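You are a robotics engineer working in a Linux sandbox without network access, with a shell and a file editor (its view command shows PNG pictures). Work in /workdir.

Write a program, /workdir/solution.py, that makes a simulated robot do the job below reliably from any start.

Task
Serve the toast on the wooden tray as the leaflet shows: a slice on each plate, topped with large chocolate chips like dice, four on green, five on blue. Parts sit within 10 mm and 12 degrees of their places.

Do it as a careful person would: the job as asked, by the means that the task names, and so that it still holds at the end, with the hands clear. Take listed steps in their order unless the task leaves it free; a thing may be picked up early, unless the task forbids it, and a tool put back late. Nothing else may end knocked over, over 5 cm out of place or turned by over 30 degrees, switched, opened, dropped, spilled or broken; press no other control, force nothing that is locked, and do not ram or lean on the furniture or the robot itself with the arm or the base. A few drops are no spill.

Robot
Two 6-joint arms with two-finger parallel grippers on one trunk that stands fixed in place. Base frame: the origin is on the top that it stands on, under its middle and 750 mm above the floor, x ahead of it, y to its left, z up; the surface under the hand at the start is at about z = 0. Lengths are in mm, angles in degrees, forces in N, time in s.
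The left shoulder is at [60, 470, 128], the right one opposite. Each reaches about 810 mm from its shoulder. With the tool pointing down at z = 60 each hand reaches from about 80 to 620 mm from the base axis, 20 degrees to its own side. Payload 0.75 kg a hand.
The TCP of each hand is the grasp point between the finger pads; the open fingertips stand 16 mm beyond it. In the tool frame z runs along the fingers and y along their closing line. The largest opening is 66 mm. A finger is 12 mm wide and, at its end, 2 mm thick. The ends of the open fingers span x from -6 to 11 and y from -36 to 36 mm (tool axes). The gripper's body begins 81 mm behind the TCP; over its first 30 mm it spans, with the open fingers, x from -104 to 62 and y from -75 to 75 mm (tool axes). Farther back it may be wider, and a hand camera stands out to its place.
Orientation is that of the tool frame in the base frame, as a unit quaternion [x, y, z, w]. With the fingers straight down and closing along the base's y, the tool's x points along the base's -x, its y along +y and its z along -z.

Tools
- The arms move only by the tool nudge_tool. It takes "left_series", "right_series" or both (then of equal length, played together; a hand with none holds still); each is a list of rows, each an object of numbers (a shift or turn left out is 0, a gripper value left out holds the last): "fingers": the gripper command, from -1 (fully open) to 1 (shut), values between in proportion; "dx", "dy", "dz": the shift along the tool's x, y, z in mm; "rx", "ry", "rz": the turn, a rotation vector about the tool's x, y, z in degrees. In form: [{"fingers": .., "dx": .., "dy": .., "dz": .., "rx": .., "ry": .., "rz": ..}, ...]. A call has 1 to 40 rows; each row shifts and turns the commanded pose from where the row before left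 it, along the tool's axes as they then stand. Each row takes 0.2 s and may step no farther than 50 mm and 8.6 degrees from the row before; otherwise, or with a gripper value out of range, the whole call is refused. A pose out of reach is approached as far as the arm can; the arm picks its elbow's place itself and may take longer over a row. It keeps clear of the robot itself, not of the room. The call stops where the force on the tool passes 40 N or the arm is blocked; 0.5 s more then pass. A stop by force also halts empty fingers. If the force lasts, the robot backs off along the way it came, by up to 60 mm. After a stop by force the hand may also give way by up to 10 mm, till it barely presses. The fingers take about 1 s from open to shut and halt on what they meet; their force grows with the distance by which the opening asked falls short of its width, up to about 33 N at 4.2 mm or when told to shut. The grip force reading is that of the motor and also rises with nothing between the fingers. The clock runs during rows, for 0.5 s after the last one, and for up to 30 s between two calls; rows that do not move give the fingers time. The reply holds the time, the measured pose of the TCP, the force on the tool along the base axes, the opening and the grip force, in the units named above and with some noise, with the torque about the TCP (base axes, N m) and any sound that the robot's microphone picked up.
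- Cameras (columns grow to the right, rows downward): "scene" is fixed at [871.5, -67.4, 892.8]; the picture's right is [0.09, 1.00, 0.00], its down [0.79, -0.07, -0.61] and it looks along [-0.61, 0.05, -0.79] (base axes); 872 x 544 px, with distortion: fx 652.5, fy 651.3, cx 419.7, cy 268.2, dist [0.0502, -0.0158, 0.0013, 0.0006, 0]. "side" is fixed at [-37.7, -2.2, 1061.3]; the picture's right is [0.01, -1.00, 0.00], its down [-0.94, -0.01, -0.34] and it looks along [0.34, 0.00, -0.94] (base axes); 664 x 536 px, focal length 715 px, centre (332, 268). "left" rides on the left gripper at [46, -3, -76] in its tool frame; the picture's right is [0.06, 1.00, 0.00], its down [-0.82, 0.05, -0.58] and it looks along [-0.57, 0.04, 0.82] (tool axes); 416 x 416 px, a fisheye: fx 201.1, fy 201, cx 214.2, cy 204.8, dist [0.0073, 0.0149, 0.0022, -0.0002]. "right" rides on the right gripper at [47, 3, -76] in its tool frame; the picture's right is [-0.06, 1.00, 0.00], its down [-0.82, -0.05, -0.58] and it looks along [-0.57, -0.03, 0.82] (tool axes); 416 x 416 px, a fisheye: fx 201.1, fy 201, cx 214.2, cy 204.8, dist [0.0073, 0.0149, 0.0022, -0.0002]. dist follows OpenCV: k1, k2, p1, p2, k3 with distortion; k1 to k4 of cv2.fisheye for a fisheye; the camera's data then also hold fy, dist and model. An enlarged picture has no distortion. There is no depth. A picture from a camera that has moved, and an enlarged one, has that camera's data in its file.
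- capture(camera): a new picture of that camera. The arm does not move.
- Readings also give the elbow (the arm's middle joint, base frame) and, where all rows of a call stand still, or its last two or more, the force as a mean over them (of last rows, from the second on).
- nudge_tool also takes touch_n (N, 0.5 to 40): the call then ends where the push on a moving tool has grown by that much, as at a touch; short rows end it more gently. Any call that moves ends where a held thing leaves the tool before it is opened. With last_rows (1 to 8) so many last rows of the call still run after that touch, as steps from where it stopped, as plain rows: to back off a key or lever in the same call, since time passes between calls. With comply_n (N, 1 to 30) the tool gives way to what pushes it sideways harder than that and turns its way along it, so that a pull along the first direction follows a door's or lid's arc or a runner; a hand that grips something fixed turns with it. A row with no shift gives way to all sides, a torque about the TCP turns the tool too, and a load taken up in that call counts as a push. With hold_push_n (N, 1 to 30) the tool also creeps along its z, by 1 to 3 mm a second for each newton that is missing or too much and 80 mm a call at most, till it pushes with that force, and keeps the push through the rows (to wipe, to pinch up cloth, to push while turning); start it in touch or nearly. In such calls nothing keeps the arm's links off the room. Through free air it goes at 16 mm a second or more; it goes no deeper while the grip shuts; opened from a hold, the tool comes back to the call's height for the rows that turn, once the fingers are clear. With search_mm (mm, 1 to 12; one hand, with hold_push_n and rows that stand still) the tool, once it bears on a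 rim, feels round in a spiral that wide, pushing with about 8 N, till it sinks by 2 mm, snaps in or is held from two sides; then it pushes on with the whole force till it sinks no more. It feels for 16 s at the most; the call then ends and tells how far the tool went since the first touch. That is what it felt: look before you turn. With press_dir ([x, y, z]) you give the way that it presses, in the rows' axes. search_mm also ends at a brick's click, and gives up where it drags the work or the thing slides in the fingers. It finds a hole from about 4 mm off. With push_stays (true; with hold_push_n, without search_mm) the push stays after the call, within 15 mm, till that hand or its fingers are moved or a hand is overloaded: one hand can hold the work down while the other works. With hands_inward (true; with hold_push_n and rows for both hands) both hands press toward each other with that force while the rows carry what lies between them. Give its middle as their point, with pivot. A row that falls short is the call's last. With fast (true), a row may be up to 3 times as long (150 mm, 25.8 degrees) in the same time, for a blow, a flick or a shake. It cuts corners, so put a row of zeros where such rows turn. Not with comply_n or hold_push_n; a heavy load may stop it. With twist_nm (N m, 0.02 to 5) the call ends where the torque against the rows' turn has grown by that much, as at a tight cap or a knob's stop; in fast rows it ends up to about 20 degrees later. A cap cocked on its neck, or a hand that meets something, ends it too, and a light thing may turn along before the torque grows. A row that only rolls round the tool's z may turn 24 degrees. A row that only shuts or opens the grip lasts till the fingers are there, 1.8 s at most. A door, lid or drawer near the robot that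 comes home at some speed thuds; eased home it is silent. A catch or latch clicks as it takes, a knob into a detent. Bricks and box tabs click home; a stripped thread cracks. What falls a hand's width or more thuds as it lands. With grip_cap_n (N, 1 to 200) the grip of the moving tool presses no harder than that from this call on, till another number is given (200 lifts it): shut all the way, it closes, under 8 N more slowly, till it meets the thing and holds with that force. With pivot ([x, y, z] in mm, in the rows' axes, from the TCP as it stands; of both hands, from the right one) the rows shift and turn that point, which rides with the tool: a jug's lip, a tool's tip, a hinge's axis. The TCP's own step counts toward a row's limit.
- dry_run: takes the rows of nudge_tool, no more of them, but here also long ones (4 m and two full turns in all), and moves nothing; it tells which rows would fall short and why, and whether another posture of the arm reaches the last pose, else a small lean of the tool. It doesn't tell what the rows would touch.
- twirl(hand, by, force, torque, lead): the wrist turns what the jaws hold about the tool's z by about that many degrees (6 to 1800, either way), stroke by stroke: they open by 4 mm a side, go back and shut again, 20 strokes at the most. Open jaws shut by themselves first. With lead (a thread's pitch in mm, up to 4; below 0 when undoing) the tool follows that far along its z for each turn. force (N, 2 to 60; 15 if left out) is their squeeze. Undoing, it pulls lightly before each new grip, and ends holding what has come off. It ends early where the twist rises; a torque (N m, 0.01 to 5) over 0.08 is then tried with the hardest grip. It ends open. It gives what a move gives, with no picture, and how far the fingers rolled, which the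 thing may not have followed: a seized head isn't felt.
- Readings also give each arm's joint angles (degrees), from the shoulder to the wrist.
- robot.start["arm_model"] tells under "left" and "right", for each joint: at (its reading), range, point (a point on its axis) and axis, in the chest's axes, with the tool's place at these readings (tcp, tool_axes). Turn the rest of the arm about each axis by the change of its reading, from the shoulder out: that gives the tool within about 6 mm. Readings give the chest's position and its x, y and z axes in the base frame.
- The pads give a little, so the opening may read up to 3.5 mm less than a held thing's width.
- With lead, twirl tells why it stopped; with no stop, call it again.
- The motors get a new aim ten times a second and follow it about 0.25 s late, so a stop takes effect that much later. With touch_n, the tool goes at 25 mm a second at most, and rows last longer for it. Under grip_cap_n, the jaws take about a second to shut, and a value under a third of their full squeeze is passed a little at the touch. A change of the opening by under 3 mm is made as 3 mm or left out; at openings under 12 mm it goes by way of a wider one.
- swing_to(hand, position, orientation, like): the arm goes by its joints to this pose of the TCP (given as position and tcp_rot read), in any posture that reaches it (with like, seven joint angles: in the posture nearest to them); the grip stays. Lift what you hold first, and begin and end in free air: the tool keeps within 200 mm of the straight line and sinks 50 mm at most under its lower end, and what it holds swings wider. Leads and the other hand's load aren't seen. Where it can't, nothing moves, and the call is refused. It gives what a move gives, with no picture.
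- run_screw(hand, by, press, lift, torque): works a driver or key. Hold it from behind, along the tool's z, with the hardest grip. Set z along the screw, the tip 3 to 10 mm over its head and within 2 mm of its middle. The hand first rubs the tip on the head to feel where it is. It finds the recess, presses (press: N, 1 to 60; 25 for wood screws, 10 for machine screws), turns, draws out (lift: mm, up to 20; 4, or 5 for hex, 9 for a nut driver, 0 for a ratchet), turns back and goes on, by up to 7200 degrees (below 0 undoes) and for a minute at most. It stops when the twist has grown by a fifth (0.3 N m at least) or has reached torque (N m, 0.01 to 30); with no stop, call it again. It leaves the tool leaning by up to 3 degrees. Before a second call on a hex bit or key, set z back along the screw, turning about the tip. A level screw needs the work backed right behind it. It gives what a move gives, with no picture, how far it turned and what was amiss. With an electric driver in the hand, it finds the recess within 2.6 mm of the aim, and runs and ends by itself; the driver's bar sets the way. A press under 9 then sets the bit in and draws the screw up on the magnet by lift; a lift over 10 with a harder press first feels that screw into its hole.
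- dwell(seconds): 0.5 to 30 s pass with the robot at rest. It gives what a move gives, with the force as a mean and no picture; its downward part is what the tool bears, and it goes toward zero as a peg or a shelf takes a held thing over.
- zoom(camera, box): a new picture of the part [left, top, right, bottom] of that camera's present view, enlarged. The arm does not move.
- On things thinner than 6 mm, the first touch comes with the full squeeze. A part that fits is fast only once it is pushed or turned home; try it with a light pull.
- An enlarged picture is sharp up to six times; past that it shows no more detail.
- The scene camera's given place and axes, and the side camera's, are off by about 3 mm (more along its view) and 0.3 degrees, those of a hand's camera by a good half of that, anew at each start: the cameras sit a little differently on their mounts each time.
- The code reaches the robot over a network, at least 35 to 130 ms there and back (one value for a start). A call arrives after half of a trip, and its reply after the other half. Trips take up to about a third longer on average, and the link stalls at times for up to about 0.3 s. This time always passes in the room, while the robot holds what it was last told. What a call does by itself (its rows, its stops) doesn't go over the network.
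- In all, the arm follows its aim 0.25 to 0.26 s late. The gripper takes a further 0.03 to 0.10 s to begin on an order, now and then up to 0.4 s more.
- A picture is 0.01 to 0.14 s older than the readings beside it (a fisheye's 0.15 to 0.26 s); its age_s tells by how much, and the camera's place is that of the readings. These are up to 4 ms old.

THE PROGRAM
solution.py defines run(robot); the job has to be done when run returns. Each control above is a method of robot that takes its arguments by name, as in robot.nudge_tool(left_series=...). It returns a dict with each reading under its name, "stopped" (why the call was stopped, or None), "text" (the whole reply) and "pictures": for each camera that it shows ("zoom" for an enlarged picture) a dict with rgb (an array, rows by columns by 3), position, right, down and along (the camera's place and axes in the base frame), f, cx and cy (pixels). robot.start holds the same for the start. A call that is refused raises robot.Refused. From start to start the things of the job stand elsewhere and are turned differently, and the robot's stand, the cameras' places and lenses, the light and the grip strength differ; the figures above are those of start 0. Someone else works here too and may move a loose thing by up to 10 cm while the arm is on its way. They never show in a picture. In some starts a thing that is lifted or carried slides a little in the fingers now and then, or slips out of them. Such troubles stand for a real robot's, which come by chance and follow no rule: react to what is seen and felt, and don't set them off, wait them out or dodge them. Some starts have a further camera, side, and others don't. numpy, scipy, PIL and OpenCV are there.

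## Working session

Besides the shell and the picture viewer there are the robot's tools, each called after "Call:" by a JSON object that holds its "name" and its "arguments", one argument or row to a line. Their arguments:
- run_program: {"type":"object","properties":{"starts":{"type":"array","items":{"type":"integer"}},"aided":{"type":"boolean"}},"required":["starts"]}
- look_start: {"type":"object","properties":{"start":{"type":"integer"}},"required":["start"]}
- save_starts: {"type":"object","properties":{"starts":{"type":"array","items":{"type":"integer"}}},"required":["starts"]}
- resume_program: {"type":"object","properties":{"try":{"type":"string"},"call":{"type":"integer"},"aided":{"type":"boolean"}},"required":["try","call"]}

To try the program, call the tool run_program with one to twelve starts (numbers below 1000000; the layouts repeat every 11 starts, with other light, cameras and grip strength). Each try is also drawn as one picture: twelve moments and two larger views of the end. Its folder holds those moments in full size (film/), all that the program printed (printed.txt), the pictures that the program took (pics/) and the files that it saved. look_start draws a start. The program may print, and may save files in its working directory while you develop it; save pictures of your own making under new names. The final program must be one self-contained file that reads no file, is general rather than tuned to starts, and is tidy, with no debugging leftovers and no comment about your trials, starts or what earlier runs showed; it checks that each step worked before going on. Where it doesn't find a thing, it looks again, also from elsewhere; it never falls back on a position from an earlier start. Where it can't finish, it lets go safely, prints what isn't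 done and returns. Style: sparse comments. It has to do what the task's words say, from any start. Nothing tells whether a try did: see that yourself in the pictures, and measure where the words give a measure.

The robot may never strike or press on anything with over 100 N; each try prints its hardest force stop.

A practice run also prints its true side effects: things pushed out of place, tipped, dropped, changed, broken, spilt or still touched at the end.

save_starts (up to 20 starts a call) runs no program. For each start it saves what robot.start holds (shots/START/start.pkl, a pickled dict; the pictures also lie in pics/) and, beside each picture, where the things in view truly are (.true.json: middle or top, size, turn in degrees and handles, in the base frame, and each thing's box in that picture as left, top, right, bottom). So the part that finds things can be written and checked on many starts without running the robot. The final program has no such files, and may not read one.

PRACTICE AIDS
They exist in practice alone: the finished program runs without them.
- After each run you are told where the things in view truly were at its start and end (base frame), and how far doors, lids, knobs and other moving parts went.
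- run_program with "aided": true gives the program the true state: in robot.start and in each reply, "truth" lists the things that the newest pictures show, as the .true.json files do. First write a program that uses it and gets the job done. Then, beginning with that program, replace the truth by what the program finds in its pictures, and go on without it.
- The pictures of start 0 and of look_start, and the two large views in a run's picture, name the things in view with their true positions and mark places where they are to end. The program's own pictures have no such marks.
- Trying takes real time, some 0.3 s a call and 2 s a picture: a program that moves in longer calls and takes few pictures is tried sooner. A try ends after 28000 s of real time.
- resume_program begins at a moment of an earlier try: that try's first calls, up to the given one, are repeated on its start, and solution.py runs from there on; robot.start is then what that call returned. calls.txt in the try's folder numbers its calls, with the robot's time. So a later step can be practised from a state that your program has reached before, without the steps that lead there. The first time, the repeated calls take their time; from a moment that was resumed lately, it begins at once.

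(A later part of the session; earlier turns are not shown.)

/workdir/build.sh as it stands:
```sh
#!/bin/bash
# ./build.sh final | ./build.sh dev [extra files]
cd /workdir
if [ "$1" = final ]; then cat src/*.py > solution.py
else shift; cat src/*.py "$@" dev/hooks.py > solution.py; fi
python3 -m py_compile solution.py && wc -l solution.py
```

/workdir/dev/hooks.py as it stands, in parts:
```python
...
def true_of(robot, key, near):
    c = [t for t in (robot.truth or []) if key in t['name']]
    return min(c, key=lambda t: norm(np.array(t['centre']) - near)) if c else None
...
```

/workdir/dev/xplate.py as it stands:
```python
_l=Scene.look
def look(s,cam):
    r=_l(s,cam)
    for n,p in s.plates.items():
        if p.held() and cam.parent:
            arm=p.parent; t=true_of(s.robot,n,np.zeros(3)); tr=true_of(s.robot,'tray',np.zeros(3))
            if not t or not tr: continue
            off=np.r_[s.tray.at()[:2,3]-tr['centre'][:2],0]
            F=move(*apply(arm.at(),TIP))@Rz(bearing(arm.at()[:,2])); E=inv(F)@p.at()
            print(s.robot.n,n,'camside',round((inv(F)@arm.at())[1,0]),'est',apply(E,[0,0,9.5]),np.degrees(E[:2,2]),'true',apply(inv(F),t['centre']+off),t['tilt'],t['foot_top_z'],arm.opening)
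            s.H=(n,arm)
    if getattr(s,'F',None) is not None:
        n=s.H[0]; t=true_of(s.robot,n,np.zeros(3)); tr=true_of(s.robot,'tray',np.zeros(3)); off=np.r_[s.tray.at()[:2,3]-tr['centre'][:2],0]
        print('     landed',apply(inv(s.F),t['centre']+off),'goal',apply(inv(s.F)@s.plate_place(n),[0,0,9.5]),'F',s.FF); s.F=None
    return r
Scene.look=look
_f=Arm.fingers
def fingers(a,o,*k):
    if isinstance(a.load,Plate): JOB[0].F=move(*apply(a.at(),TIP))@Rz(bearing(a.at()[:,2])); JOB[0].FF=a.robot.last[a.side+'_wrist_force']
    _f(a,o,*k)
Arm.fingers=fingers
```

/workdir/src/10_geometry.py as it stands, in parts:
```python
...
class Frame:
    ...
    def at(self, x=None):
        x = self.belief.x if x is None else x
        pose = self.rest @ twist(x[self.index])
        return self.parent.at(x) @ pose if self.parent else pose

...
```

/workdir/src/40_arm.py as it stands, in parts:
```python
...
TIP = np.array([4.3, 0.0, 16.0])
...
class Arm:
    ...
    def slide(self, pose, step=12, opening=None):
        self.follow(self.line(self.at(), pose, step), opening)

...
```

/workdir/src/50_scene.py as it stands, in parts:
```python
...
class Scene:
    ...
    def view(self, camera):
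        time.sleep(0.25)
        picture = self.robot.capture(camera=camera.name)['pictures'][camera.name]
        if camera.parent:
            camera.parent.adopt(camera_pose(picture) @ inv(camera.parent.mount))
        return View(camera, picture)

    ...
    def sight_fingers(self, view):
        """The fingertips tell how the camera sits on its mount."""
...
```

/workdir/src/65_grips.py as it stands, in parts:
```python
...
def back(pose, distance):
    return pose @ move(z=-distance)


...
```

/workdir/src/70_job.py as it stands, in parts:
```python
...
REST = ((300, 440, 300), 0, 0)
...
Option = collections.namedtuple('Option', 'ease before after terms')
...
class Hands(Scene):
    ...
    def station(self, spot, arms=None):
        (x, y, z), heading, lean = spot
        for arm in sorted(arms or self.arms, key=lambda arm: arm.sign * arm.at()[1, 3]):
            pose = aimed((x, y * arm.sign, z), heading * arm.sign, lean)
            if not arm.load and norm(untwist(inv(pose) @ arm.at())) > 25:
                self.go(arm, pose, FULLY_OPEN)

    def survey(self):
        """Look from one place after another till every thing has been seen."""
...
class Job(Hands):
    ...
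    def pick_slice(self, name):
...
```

Call:
{"name": "run_program", "arguments": {
  "starts": [1,5,8,0],
  "aided": true
}}

```text
start 1: the program ran to its end; ended at 148 s after 111 calls; force stops 0; side effects: dt toast0 broken; picture: runs/017_start1/film.png
truly, at the start (base frame, mm): wooden tray middle [281.0, 12.0, 9.0], turned 83.0 degrees; green plate middle [158.0, 305.0, 10.0], turned 86.0 degrees; toast slice middle [351.0, 328.0, 67.0], turned -94.0 degrees; large chocolate chip middle [567.0, -281.0, 10.0], turned -52.0 degrees; large chocolate chip middle [578.0, -242.0, 10.0], turned -5.0 degrees; large chocolate chip middle [553.0, -209.0, 10.0], turned 42.0 degrees; large chocolate chip middle [512.0, -208.0, 10.0], turned 89.0 degrees; blue plate middle [148.0, -307.0, 10.0], turned -19.0 degrees; toast slice middle [403.0, 325.0, 67.0], turned -94.0 degrees; large chocolate chip middle [486.0, -239.0, 10.0], turned 136.0 degrees; large chocolate chip middle [494.0, -279.0, 10.0], turned -177.0 degrees; large chocolate chip middle [530.0, -298.0, 10.0], turned -130.0 degrees; large chocolate chip middle [548.0, -251.0, 10.0], turned -83.0 degrees; large chocolate chip middle [514.0, -251.0, 10.0], turned -36.0 degrees; leaflet middle [569.0, 142.0, 133.0], turned -92.0 degrees; wooden toast stand middle [377.0, 327.0, 28.0], turned -94.0 degrees
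truly, at the end (base frame, mm): wooden tray middle [281.0, 12.0, 9.0], turned 83.0 degrees; green plate middle [158.0, 305.0, 10.0], turned 86.0 degrees; toast slice middle [351.0, 328.0, 67.0], turned -94.0 degrees; large chocolate chip middle [567.0, -281.0, 10.0], turned -52.0 degrees; large chocolate chip middle [578.0, -242.0, 10.0], turned -5.0 degrees; large chocolate chip middle [553.0, -209.0, 10.0], turned 42.0 degrees; large chocolate chip middle [512.0, -208.0, 10.0], turned 89.0 degrees; blue plate middle [148.0, -307.0, 10.0], turned -19.0 degrees; toast slice middle [403.0, 325.0, 67.0], turned -94.0 degrees; large chocolate chip middle [486.0, -239.0, 10.0], turned 136.0 degrees; large chocolate chip middle [494.0, -279.0, 10.0], turned -177.0 degrees; large chocolate chip middle [530.0, -298.0, 10.0], turned -130.0 degrees; large chocolate chip middle [548.0, -251.0, 10.0], turned -83.0 degrees; large chocolate chip middle [514.0, -251.0, 10.0], turned -36.0 degrees; wooden toast stand middle [377.0, 327.0, 28.0], turned -94.0 degrees; leaflet middle [569.0, 142.0, 133.0], turned -92.0 degrees
5 1
2.2s 8.7/21.3 6.8/20.1 6.8/20.3 6.8/19.3 6.8/19.8
1.9s 8.0/7.2 8.0/7.6 8.0/7.5 8.0/7.2 8.0/7.3
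2.1s 6.8/16.3 6.8/15.7 6.8/15.2 6.8/16.6 6.8/16.6
2.3s 6.8/16.9 6.8/17.1 6.8/16.4 6.8/16.6 6.8/16.7
1.9s 7.2/11.3 7.2/11.0 7.2/10.7 7.2/10.5 7.2/11.3
2.7s 6.5/6.8 6.5/6.8 6.5/7.3 6.5/6.7 6.5/7.5
2.6s 6.5/7.3 6.5/7.4 6.5/7.7 6.5/7.2 6.5/7.1
2.8s 6.1/11.9 6.1/12.1 6.1/11.9 6.1/12.1 6.1/12.0
2.7s 6.1/7.0 6.1/6.8 6.1/7.1 6.1/6.9 6.1/7.0
2.9s 5.7/7.4 5.7/7.0 5.7/7.1 5.7/7.1 5.7/7.6
2.7s 6.1/7.1 6.1/6.7 6.1/7.2 6.1/7.6 6.1/6.8
3.0s 6.1/7.6 6.1/6.9 6.1/7.2 6.1/7.1 6.1/7.3

calls 111 pics 12 time 147.9

start 5: the program ran to its end; ended at 170 s after 111 calls; force stops 0; side effects: dt toast0 broken; picture: runs/017_start5/film.png
truly, at the start (base frame, mm): wooden tray middle [269.0, 9.0, 9.0], turned -15.0 degrees; green plate middle [179.0, 287.0, 10.0], turned -48.0 degrees; toast slice middle [413.0, 270.0, 67.0], turned -106.0 degrees; large chocolate chip middle [448.0, -435.0, 10.0], turned -90.0 degrees; large chocolate chip middle [481.0, -411.0, 10.0], turned -43.0 degrees; large chocolate chip middle [482.0, -370.0, 10.0], turned 4.0 degrees; large chocolate chip middle [451.0, -344.0, 10.0], turned 51.0 degrees; blue plate middle [166.0, -261.0, 10.0], turned 12.0 degrees; toast slice middle [463.0, 256.0, 67.0], turned -106.0 degrees; large chocolate chip middle [411.0, -351.0, 10.0], turned 98.0 degrees; large chocolate chip middle [392.0, -387.0, 10.0], turned 145.0 degrees; large chocolate chip middle [408.0, -424.0, 10.0], turned -168.0 degrees; large chocolate chip middle [452.0, -400.0, 10.0], turned -121.0 degrees; large chocolate chip middle [425.0, -379.0, 10.0], turned -74.0 degrees; wooden toast stand middle [438.0, 263.0, 28.0], turned -106.0 degrees; wide yellow dish middle [439.0, -389.0, 16.0], turned -90.0 degrees
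truly, at the end (base frame, mm): wooden tray middle [269.0, 9.0, 9.0], turned -15.0 degrees; green plate middle [179.0, 287.0, 10.0], turned -48.0 degrees; toast slice middle [413.0, 271.0, 67.0], turned -107.0 degrees; large chocolate chip middle [448.0, -435.0, 10.0], turned -90.0 degrees; large chocolate chip middle [481.0, -411.0, 10.0], turned -43.0 degrees; large chocolate chip middle [482.0, -370.0, 10.0], turned 4.0 degrees; large chocolate chip middle [451.0, -344.0, 10.0], turned 51.0 degrees; blue plate middle [166.0, -261.0, 10.0], turned 12.0 degrees; toast slice middle [463.0, 256.0, 67.0], turned -106.0 degrees; large chocolate chip middle [411.0, -351.0, 10.0], turned 98.0 degrees; large chocolate chip middle [392.0, -387.0, 10.0], turned 145.0 degrees; large chocolate chip middle [408.0, -424.0, 10.0], turned -168.0 degrees; large chocolate chip middle [452.0, -400.0, 10.0], turned -121.0 degrees; large chocolate chip middle [425.0, -379.0, 10.0], turned -74.0 degrees; wooden toast stand middle [438.0, 263.0, 28.0], turned -106.0 degrees; wide yellow dish middle [439.0, -389.0, 16.0], turned -90.0 degrees
5 10
4.0s 10.4/4.6 10.4/4.5 10.4/5.2 10.4/5.1 10.4/5.1
3.6s 10.2/5.4 10.2/6.6 10.2/5.8 10.2/5.9 10.2/6.0
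3.8s 8.7/6.6 8.7/5.9 8.7/5.9 8.7/6.1 8.7/6.3
4.0s 8.9/5.7 8.9/5.0 8.9/4.9 8.9/5.1 8.9/5.2
3.8s 6.8/6.6 6.8/7.1 6.8/6.9 6.8/7.2 6.8/7.0
3.8s 7.2/5.1 7.2/5.1 7.2/5.2 7.2/4.6 7.2/4.5
3.8s 7.4/3.7 7.4/3.6 7.4/3.4 7.4/4.2 7.4/3.7
3.9s 7.3/3.8 7.3/3.8 7.3/4.6 7.3/3.6 7.3/3.7
4.0s 5.5/7.3 5.5/7.0 5.5/6.2 5.5/7.0 5.5/6.7
4.3s 5.5/6.4 5.5/6.8 5.5/6.7 5.5/6.6 5.5/7.2
4.3s 5.5/7.5 5.5/7.1 5.5/7.2 5.5/7.0 5.5/6.5
4.2s 6.0/4.0 6.0/3.8 6.0/3.6 6.0/3.2 6.0/3.4

calls 111 pics 12 time 169.7

start 8: the program ran to its end; ended at 169 s after 111 calls; force stops 0; side effects: dt toast0 broken; picture: runs/017_start8/film.png
truly, at the start (base frame, mm): wooden tray middle [245.0, 0.0, 9.0], turned -90.0 degrees; green plate middle [18.0, 178.0, 10.0], turned -17.0 degrees; toast slice middle [334.0, 283.0, 67.0], turned -94.0 degrees; large chocolate chip middle [378.0, -335.0, 10.0], turned -81.0 degrees; large chocolate chip middle [407.0, -305.0, 10.0], turned -34.0 degrees; large chocolate chip middle [402.0, -265.0, 10.0], turned 13.0 degrees; large chocolate chip middle [367.0, -244.0, 10.0], turned 60.0 degrees; blue plate middle [123.0, -274.0, 10.0], turned 179.0 degrees; toast slice middle [386.0, 280.0, 67.0], turned -94.0 degrees; large chocolate chip middle [329.0, -257.0, 10.0], turned 107.0 degrees; large chocolate chip middle [316.0, -296.0, 10.0], turned 154.0 degrees; large chocolate chip middle [338.0, -330.0, 10.0], turned -159.0 degrees; large chocolate chip middle [377.0, -299.0, 10.0], turned -112.0 degrees; large chocolate chip middle [347.0, -282.0, 10.0], turned -65.0 degrees; wide yellow dish middle [362.0, -290.0, 16.0], turned -81.0 degrees; leaflet middle [572.0, 28.0, 133.0], turned -90.0 degrees
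truly, at the end (base frame, mm): wooden tray middle [245.0, 0.0, 9.0], turned -90.0 degrees; green plate middle [18.0, 178.0, 10.0], turned -17.0 degrees; toast slice middle [333.0, 283.0, 67.0], turned -95.0 degrees; large chocolate chip middle [378.0, -335.0, 10.0], turned -81.0 degrees; large chocolate chip middle [407.0, -305.0, 10.0], turned -34.0 degrees; large chocolate chip middle [402.0, -265.0, 10.0], turned 13.0 degrees; large chocolate chip middle [367.0, -244.0, 10.0], turned 60.0 degrees; blue plate middle [123.0, -274.0, 10.0], turned 179.0 degrees; toast slice middle [386.0, 279.0, 67.0], turned -94.0 degrees; large chocolate chip middle [329.0, -257.0, 10.0], turned 107.0 degrees; large chocolate chip middle [316.0, -296.0, 10.0], turned 154.0 degrees; large chocolate chip middle [338.0, -330.0, 10.0], turned -159.0 degrees; large chocolate chip middle [377.0, -299.0, 10.0], turned -112.0 degrees; large chocolate chip middle [347.0, -282.0, 10.0], turned -65.0 degrees; wooden toast stand middle [360.0, 281.0, 28.0], turned -94.0 degrees; wide yellow dish middle [362.0, -290.0, 16.0], turned -81.0 degrees
3 10
4.0s 5.9/17.7 5.9/17.5 5.9/17.8 5.9/18.2 5.9/17.5
3.6s 4.9/4.7 4.9/4.8 4.9/4.4 4.9/4.9 4.9/5.0
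3.8s 4.9/5.1 4.9/5.0 4.9/4.8 4.9/5.7 4.9/4.7
3.8s 5.2/4.3 5.2/3.9 5.2/4.4 5.2/4.1 5.2/4.1
3.8s 5.2/3.6 5.2/3.6 5.2/3.7 5.2/3.1 5.2/3.6
3.8s 5.2/3.1 5.2/2.7 5.2/3.1 5.2/2.7 5.2/2.7
4.0s 4.9/4.4 4.9/4.6 4.9/4.8 4.9/3.8 4.9/4.5
4.0s 4.9/6.1 4.9/5.5 4.9/6.0 4.9/5.4 4.9/6.1
4.2s 4.9/4.7 4.9/4.9 4.9/4.5 4.9/5.5 4.9/4.8
4.2s 5.6/2.2 5.6/2.1 5.6/2.5 5.6/2.3 5.6/1.7
4.2s 4.9/5.7 4.9/5.2 4.9/5.4 4.9/5.4 4.9/4.8
4.4s 5.2/4.0 5.2/4.4 5.2/4.9 5.2/4.4 5.2/5.1

calls 111 pics 12 time 168.9

start 0: the program ran to its end; ended at 150 s after 111 calls; force stops 0; side effects: dt toast0 broken; picture: runs/017_start0/film.png
truly, at the start (base frame, mm): wooden tray middle [255.0, 17.0, 9.0], turned 22.0 degrees; green plate middle [122.0, 290.0, 10.0], turned 72.0 degrees; toast slice middle [349.0, 329.0, 67.0], turned -109.0 degrees; large chocolate chip middle [478.0, -306.0, 10.0], turned -107.0 degrees; large chocolate chip middle [516.0, -292.0, 10.0], turned -60.0 degrees; large chocolate chip middle [529.0, -254.0, 10.0], turned -13.0 degrees; large chocolate chip middle [507.0, -219.0, 10.0], turned 34.0 degrees; blue plate middle [201.0, -276.0, 10.0], turned 52.0 degrees; toast slice middle [398.0, 312.0, 67.0], turned -109.0 degrees; large chocolate chip middle [466.0, -215.0, 10.0], turned 81.0 degrees; large chocolate chip middle [438.0, -244.0, 10.0], turned 128.0 degrees; large chocolate chip middle [443.0, -285.0, 10.0], turned 175.0 degrees; large chocolate chip middle [492.0, -273.0, 10.0], turned -138.0 degrees; large chocolate chip middle [472.0, -246.0, 10.0], turned -91.0 degrees; wide yellow dish middle [482.0, -259.0, 16.0], turned -107.0 degrees; leaflet middle [569.0, 83.0, 133.0], turned -91.0 degrees
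truly, at the end (base frame, mm): wooden tray middle [255.0, 17.0, 9.0], turned 22.0 degrees; green plate middle [122.0, 290.0, 10.0], turned 72.0 degrees; toast slice middle [349.0, 328.0, 67.0], turned -109.0 degrees; large chocolate chip middle [478.0, -306.0, 10.0], turned -107.0 degrees; large chocolate chip middle [516.0, -292.0, 10.0], turned -60.0 degrees; large chocolate chip middle [529.0, -254.0, 10.0], turned -13.0 degrees; large chocolate chip middle [507.0, -219.0, 10.0], turned 34.0 degrees; blue plate middle [201.0, -276.0, 10.0], turned 52.0 degrees; toast slice middle [398.0, 312.0, 67.0], turned -109.0 degrees; large chocolate chip middle [466.0, -215.0, 10.0], turned 81.0 degrees; large chocolate chip middle [438.0, -244.0, 10.0], turned 128.0 degrees; large chocolate chip middle [443.0, -285.0, 10.0], turned 175.0 degrees; large chocolate chip middle [492.0, -273.0, 10.0], turned -138.0 degrees; large chocolate chip middle [472.0, -246.0, 10.0], turned -91.0 degrees; wooden toast stand middle [373.0, 321.0, 28.0], turned -109.0 degrees; leaflet middle [569.0, 83.0, 133.0], turned -91.0 degrees
3 1
2.2s 10.6/5.4 10.6/4.7 10.6/5.7 10.6/5.3 10.6/4.8
1.8s 10.6/5.0 10.6/4.3 10.6/4.4 10.6/5.1 10.6/5.0
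2.0s 11.4/2.4 11.4/2.2 11.4/1.9 11.4/2.7 11.4/2.7
2.8s 7.6/18.2 7.6/18.1 7.6/17.8 7.6/18.1 7.6/18.0
1.8s 10.0/2.1 10.0/2.5 10.0/2.3 10.0/2.0 10.0/1.6
2.2s 6.2/23.7 6.2/23.8 6.2/23.4 6.2/23.6 6.2/23.3
2.4s 8.0/4.5 8.0/4.2 8.0/5.1 8.0/4.6 8.0/3.8
2.9s 6.8/4.9 7.0/5.1 7.0/4.9 7.0/4.0 7.0/4.5
2.2s 7.6/2.5 7.6/2.4 7.6/1.9 7.6/2.2 7.6/2.5
3.1s 6.4/4.5 6.4/5.0 6.4/4.2 6.4/4.9 6.4/5.2
3.4s 6.4/4.8 6.4/3.9 6.4/4.4 6.4/3.7 6.4/4.3
3.0s 6.2/5.3 6.2/5.7 6.2/5.0 6.2/5.9 6.2/5.4

calls 111 pics 12 time 149.9
```

```bash
cd /workdir
cat > dev/x4.py <<'EOF'


def run(robot):
    job = Job(robot)
    for arm in job.arms:
        job.sight_fingers(job.view(arm.camera))
    job.survey()
    job.station(REST)
    ask = {281: 11.4, 269: 11, 245: 10.5}[round(true_of(robot, 'tray', np.zeros(3))['centre'][0])]
    job.slice_places = lambda arm, *a: [Option(1, arm.at(), None, None)]
    def pinch(arm, *a):
        def send(rows):
            r = robot.robot.nudge_tool(left_series=rows)
            return f"{r['left_opening']}/{r['left_gripper_force']}" + '!' * bool(r['stopped'])
        for k in range(12):
            arm.fingers((30, 18, 15)[k % 3])
            row = {'fingers': 1 - ask / 33}
            if k >= 6: row['dx'] = 0.2 * (-1) ** k
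            print(send([row] + [{'dx': 0.0}] * (k % 2)), *[send([{'dx': 0.0}]) for _ in range(6)])
        arm.fingers(30); arm.slide(back(arm.at(), 50))
        raise Trouble
    job.pinch = pinch
    print(ask)
    try: job.pick_slice('green')
    except Trouble as e: print(e)
EOF
./build.sh dev dev/x4.py
```

```text
1661 solution.py
```

Call:
{"name": "run_program", "arguments": {
  "starts": [1,5,8],
  "aided": true
}}

```text
start 1: the program ran to its end; ended at 148 s after 126 calls; force stops 0; side effects: none; picture: runs/018_start1/film.png
truly, at the start (base frame, mm): wooden tray middle [281.0, 12.0, 9.0], turned 83.0 degrees; green plate middle [158.0, 305.0, 10.0], turned 86.0 degrees; toast slice middle [351.0, 328.0, 67.0], turned -94.0 degrees; large chocolate chip middle [567.0, -281.0, 10.0], turned -52.0 degrees; large chocolate chip middle [578.0, -242.0, 10.0], turned -5.0 degrees; large chocolate chip middle [553.0, -209.0, 10.0], turned 42.0 degrees; large chocolate chip middle [512.0, -208.0, 10.0], turned 89.0 degrees; blue plate middle [148.0, -307.0, 10.0], turned -19.0 degrees; toast slice middle [403.0, 325.0, 67.0], turned -94.0 degrees; large chocolate chip middle [486.0, -239.0, 10.0], turned 136.0 degrees; large chocolate chip middle [494.0, -279.0, 10.0], turned -177.0 degrees; large chocolate chip middle [530.0, -298.0, 10.0], turned -130.0 degrees; large chocolate chip middle [548.0, -251.0, 10.0], turned -83.0 degrees; large chocolate chip middle [514.0, -251.0, 10.0], turned -36.0 degrees; leaflet middle [569.0, 142.0, 133.0], turned -92.0 degrees; wooden toast stand middle [377.0, 327.0, 28.0], turned -94.0 degrees
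truly, at the end (base frame, mm): wooden tray middle [281.0, 12.0, 9.0], turned 83.0 degrees; green plate middle [158.0, 305.0, 10.0], turned 86.0 degrees; toast slice middle [351.0, 328.0, 67.0], turned -94.0 degrees; large chocolate chip middle [567.0, -281.0, 10.0], turned -52.0 degrees; large chocolate chip middle [578.0, -242.0, 10.0], turned -5.0 degrees; large chocolate chip middle [553.0, -209.0, 10.0], turned 42.0 degrees; large chocolate chip middle [512.0, -208.0, 10.0], turned 89.0 degrees; blue plate middle [148.0, -307.0, 10.0], turned -19.0 degrees; toast slice middle [403.0, 325.0, 67.0], turned -94.0 degrees; large chocolate chip middle [486.0, -239.0, 10.0], turned 136.0 degrees; large chocolate chip middle [494.0, -279.0, 10.0], turned -177.0 degrees; large chocolate chip middle [530.0, -298.0, 10.0], turned -130.0 degrees; large chocolate chip middle [548.0, -251.0, 10.0], turned -83.0 degrees; large chocolate chip middle [514.0, -251.0, 10.0], turned -36.0 degrees; wooden toast stand middle [377.0, 327.0, 28.0], turned -94.0 degrees; leaflet middle [569.0, 142.0, 133.0], turned -92.0 degrees
11.4
11.4/1.7 11.4/1.9 11.4/1.4 11.4/1.7 11.4/1.3 11.4/1.7 11.4/1.2
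11.8/1.7 11.8/1.5 11.8/1.0 11.8/1.5 11.8/0.9 11.8/1.1 11.8/0.9
10.3/5.1 11.8/0.9 11.8/1.5 11.8/1.6 11.8/1.2 11.8/1.7 11.8/1.5
10.3/5.3 11.8/1.8 11.8/1.1 11.8/1.0 11.8/1.3 11.8/1.4 11.8/1.1
11.8/0.8 11.8/1.2 11.8/1.1 11.8/1.4 11.8/1.3 11.8/1.4 11.8/1.7
10.3/5.1 11.8/1.1 11.8/2.0 11.8/1.6 11.8/1.3 11.8/1.4 11.8/1.4
10.3/5.7 11.8/1.0 11.8/1.3 11.8/1.1 11.8/1.9 11.8/1.6 11.8/0.5
11.8/1.6 11.8/1.3 11.8/1.5 11.8/1.6 11.8/1.4 11.8/0.9 11.8/1.0
10.3/5.7 11.8/1.4 11.8/0.8 11.8/1.1 11.8/1.2 11.8/1.2 11.8/1.8
10.3/5.7 11.8/1.3 11.8/1.5 11.8/1.3 11.8/1.4 11.8/2.0 11.8/1.7
11.8/2.0 11.8/0.6 11.8/1.2 11.8/1.0 11.8/1.2 11.8/1.6 11.8/1.4
10.3/5.7 11.8/1.7 11.8/1.3 11.8/1.5 11.8/1.1 11.8/1.4 11.8/1.4

calls 42 pics 12 time 147.6

start 5: the program ran to its end; ended at 158 s after 128 calls; force stops 0; side effects: none; picture: runs/018_start5/film.png
truly, at the start (base frame, mm): wooden tray middle [269.0, 9.0, 9.0], turned -15.0 degrees; green plate middle [179.0, 287.0, 10.0], turned -48.0 degrees; toast slice middle [413.0, 270.0, 67.0], turned -106.0 degrees; large chocolate chip middle [448.0, -435.0, 10.0], turned -90.0 degrees; large chocolate chip middle [481.0, -411.0, 10.0], turned -43.0 degrees; large chocolate chip middle [482.0, -370.0, 10.0], turned 4.0 degrees; large chocolate chip middle [451.0, -344.0, 10.0], turned 51.0 degrees; blue plate middle [166.0, -261.0, 10.0], turned 12.0 degrees; toast slice middle [463.0, 256.0, 67.0], turned -106.0 degrees; large chocolate chip middle [411.0, -351.0, 10.0], turned 98.0 degrees; large chocolate chip middle [392.0, -387.0, 10.0], turned 145.0 degrees; large chocolate chip middle [408.0, -424.0, 10.0], turned -168.0 degrees; large chocolate chip middle [452.0, -400.0, 10.0], turned -121.0 degrees; large chocolate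 chip middle [425.0, -379.0, 10.0], turned -74.0 degrees; wooden toast stand middle [438.0, 263.0, 28.0], turned -106.0 degrees; wide yellow dish middle [439.0, -389.0, 16.0], turned -90.0 degrees
truly, at the end (base frame, mm): wooden tray middle [269.0, 9.0, 9.0], turned -15.0 degrees; green plate middle [179.0, 287.0, 10.0], turned -48.0 degrees; toast slice middle [411.0, 271.0, 67.0], turned -107.0 degrees; large chocolate chip middle [448.0, -435.0, 10.0], turned -90.0 degrees; large chocolate chip middle [481.0, -411.0, 10.0], turned -43.0 degrees; large chocolate chip middle [482.0, -370.0, 10.0], turned 4.0 degrees; large chocolate chip middle [451.0, -344.0, 10.0], turned 51.0 degrees; blue plate middle [166.0, -261.0, 10.0], turned 12.0 degrees; toast slice middle [462.0, 256.0, 67.0], turned -106.0 degrees; large chocolate chip middle [411.0, -351.0, 10.0], turned 98.0 degrees; large chocolate chip middle [392.0, -387.0, 10.0], turned 145.0 degrees; large chocolate chip middle [408.0, -424.0, 10.0], turned -168.0 degrees; large chocolate chip middle [452.0, -400.0, 10.0], turned -121.0 degrees; large chocolate chip middle [425.0, -379.0, 10.0], turned -74.0 degrees; wooden toast stand middle [437.0, 263.0, 28.0], turned -107.0 degrees; wide yellow dish middle [439.0, -389.0, 16.0], turned -90.0 degrees
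11
11.6/1.4 11.6/1.7 11.6/1.7 11.6/1.9 11.6/1.5 11.6/2.5 11.6/1.6
11.3/2.4 11.3/2.4 11.3/2.5 11.3/2.3 11.3/2.1 11.3/2.6 11.3/2.3
11.7/2.0 11.6/2.5 11.4/2.1 11.4/2.4 11.4/1.9 11.4/1.8 11.4/2.1
10.2/9.2 11.4/1.7 11.4/2.4 11.4/1.8 11.4/1.9 11.4/1.6 11.4/2.5
14.3/0.1 10.0/6.5 11.6/1.6 11.6/1.8 11.6/1.2 11.6/2.3 11.6/1.4
10.3/5.1 11.6/1.5 11.6/1.4 11.6/1.9 11.6/1.7 11.6/1.6 11.6/1.5
11.3/2.1 11.3/2.1 11.3/2.0 11.3/2.4 11.3/1.6 11.3/2.6 11.3/1.7
10.2/9.3 11.4/1.7 11.4/1.5 11.4/2.0 11.4/2.3 11.4/2.3 11.4/1.7
11.6/1.5 11.6/1.7 11.6/1.8 11.6/1.6 11.6/1.1 11.6/1.6 11.6/1.2
11.6/11.5 11.6/1.7 11.6/1.5 11.6/1.4 11.6/1.3 11.6/2.2 11.6/2.2
11.6/8.9 11.6/2.0 11.6/1.9 11.6/1.9 11.6/1.9 11.6/2.3 11.6/1.7
10.3/5.8 13.9/0.3 11.6/1.9 11.6/1.1 11.6/1.8 11.6/1.6 11.6/2.1

calls 44 pics 12 time 158.2

start 8: the program ran to its end; ended at 144 s after 123 calls; force stops 0; side effects: dt toast0 broken; picture: runs/018_start8/film.png
truly, at the start (base frame, mm): wooden tray middle [245.0, 0.0, 9.0], turned -90.0 degrees; green plate middle [18.0, 178.0, 10.0], turned -17.0 degrees; toast slice middle [334.0, 283.0, 67.0], turned -94.0 degrees; large chocolate chip middle [378.0, -335.0, 10.0], turned -81.0 degrees; large chocolate chip middle [407.0, -305.0, 10.0], turned -34.0 degrees; large chocolate chip middle [402.0, -265.0, 10.0], turned 13.0 degrees; large chocolate chip middle [367.0, -244.0, 10.0], turned 60.0 degrees; blue plate middle [123.0, -274.0, 10.0], turned 179.0 degrees; toast slice middle [386.0, 280.0, 67.0], turned -94.0 degrees; large chocolate chip middle [329.0, -257.0, 10.0], turned 107.0 degrees; large chocolate chip middle [316.0, -296.0, 10.0], turned 154.0 degrees; large chocolate chip middle [338.0, -330.0, 10.0], turned -159.0 degrees; large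 chocolate chip middle [377.0, -299.0, 10.0], turned -112.0 degrees; large chocolate chip middle [347.0, -282.0, 10.0], turned -65.0 degrees; wide yellow dish middle [362.0, -290.0, 16.0], turned -81.0 degrees; leaflet middle [572.0, 28.0, 133.0], turned -90.0 degrees
truly, at the end (base frame, mm): wooden tray middle [245.0, 0.0, 9.0], turned -90.0 degrees; green plate middle [18.0, 178.0, 10.0], turned -17.0 degrees; toast slice middle [333.0, 284.0, 67.0], turned -94.0 degrees; large chocolate chip middle [378.0, -335.0, 10.0], turned -81.0 degrees; large chocolate chip middle [407.0, -305.0, 10.0], turned -34.0 degrees; large chocolate chip middle [402.0, -265.0, 10.0], turned 13.0 degrees; large chocolate chip middle [367.0, -244.0, 10.0], turned 60.0 degrees; blue plate middle [123.0, -274.0, 10.0], turned 179.0 degrees; toast slice middle [386.0, 280.0, 67.0], turned -94.0 degrees; large chocolate chip middle [329.0, -257.0, 10.0], turned 107.0 degrees; large chocolate chip middle [316.0, -296.0, 10.0], turned 154.0 degrees; large chocolate chip middle [338.0, -330.0, 10.0], turned -159.0 degrees; large chocolate chip middle [377.0, -299.0, 10.0], turned -112.0 degrees; large chocolate chip middle [347.0, -282.0, 10.0], turned -65.0 degrees; wooden toast stand middle [360.0, 281.0, 28.0], turned -94.0 degrees; wide yellow dish middle [362.0, -290.0, 16.0], turned -81.0 degrees
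10.5
10.8/2.8 10.8/3.2 10.8/3.6 10.8/2.9 10.8/3.0 10.8/3.0 10.8/3.1
10.8/3.4 10.8/2.9 10.8/2.7 10.8/3.3 10.8/2.7 10.8/2.9 10.8/3.1
10.1/0.0 10.1/0.1 10.1/0.1 10.1/0.0 10.1/0.1 10.1/0.2 10.1/0.1
10.1/0.0 10.1/0.1 10.1/0.1 10.1/0.0 10.1/0.1 10.1/0.1 10.1/0.1
10.1/0.1 10.1/0.0 10.1/0.0 10.1/0.0 10.1/0.0 10.1/0.1 10.1/0.1
10.1/0.0 10.1/0.2 10.1/0.0 10.1/0.0 10.1/0.0 10.1/0.1 10.1/0.1
10.1/0.0 10.1/0.2 10.1/0.0 10.1/0.0 10.1/0.1 10.1/0.1 10.1/0.2
10.1/0.2 10.1/0.1 10.1/0.1 10.1/0.2 10.1/0.0 10.1/0.1 10.1/0.1
10.1/0.0 10.1/0.2 10.1/0.0 10.1/0.1 10.1/0.0 10.1/0.0 10.1/0.0
10.1/0.1 10.1/0.1 10.1/0.0 10.1/0.0 10.1/0.1 10.1/0.0 10.1/0.1
10.1/0.1 10.1/0.1 10.1/0.0 10.1/0.1 10.1/0.0 10.1/0.0 10.1/0.1
10.1/0.1 10.1/0.0 10.1/0.0 10.1/0.0 10.1/0.1 10.1/0.1 10.1/0.0

calls 39 pics 12 time 144.1
```

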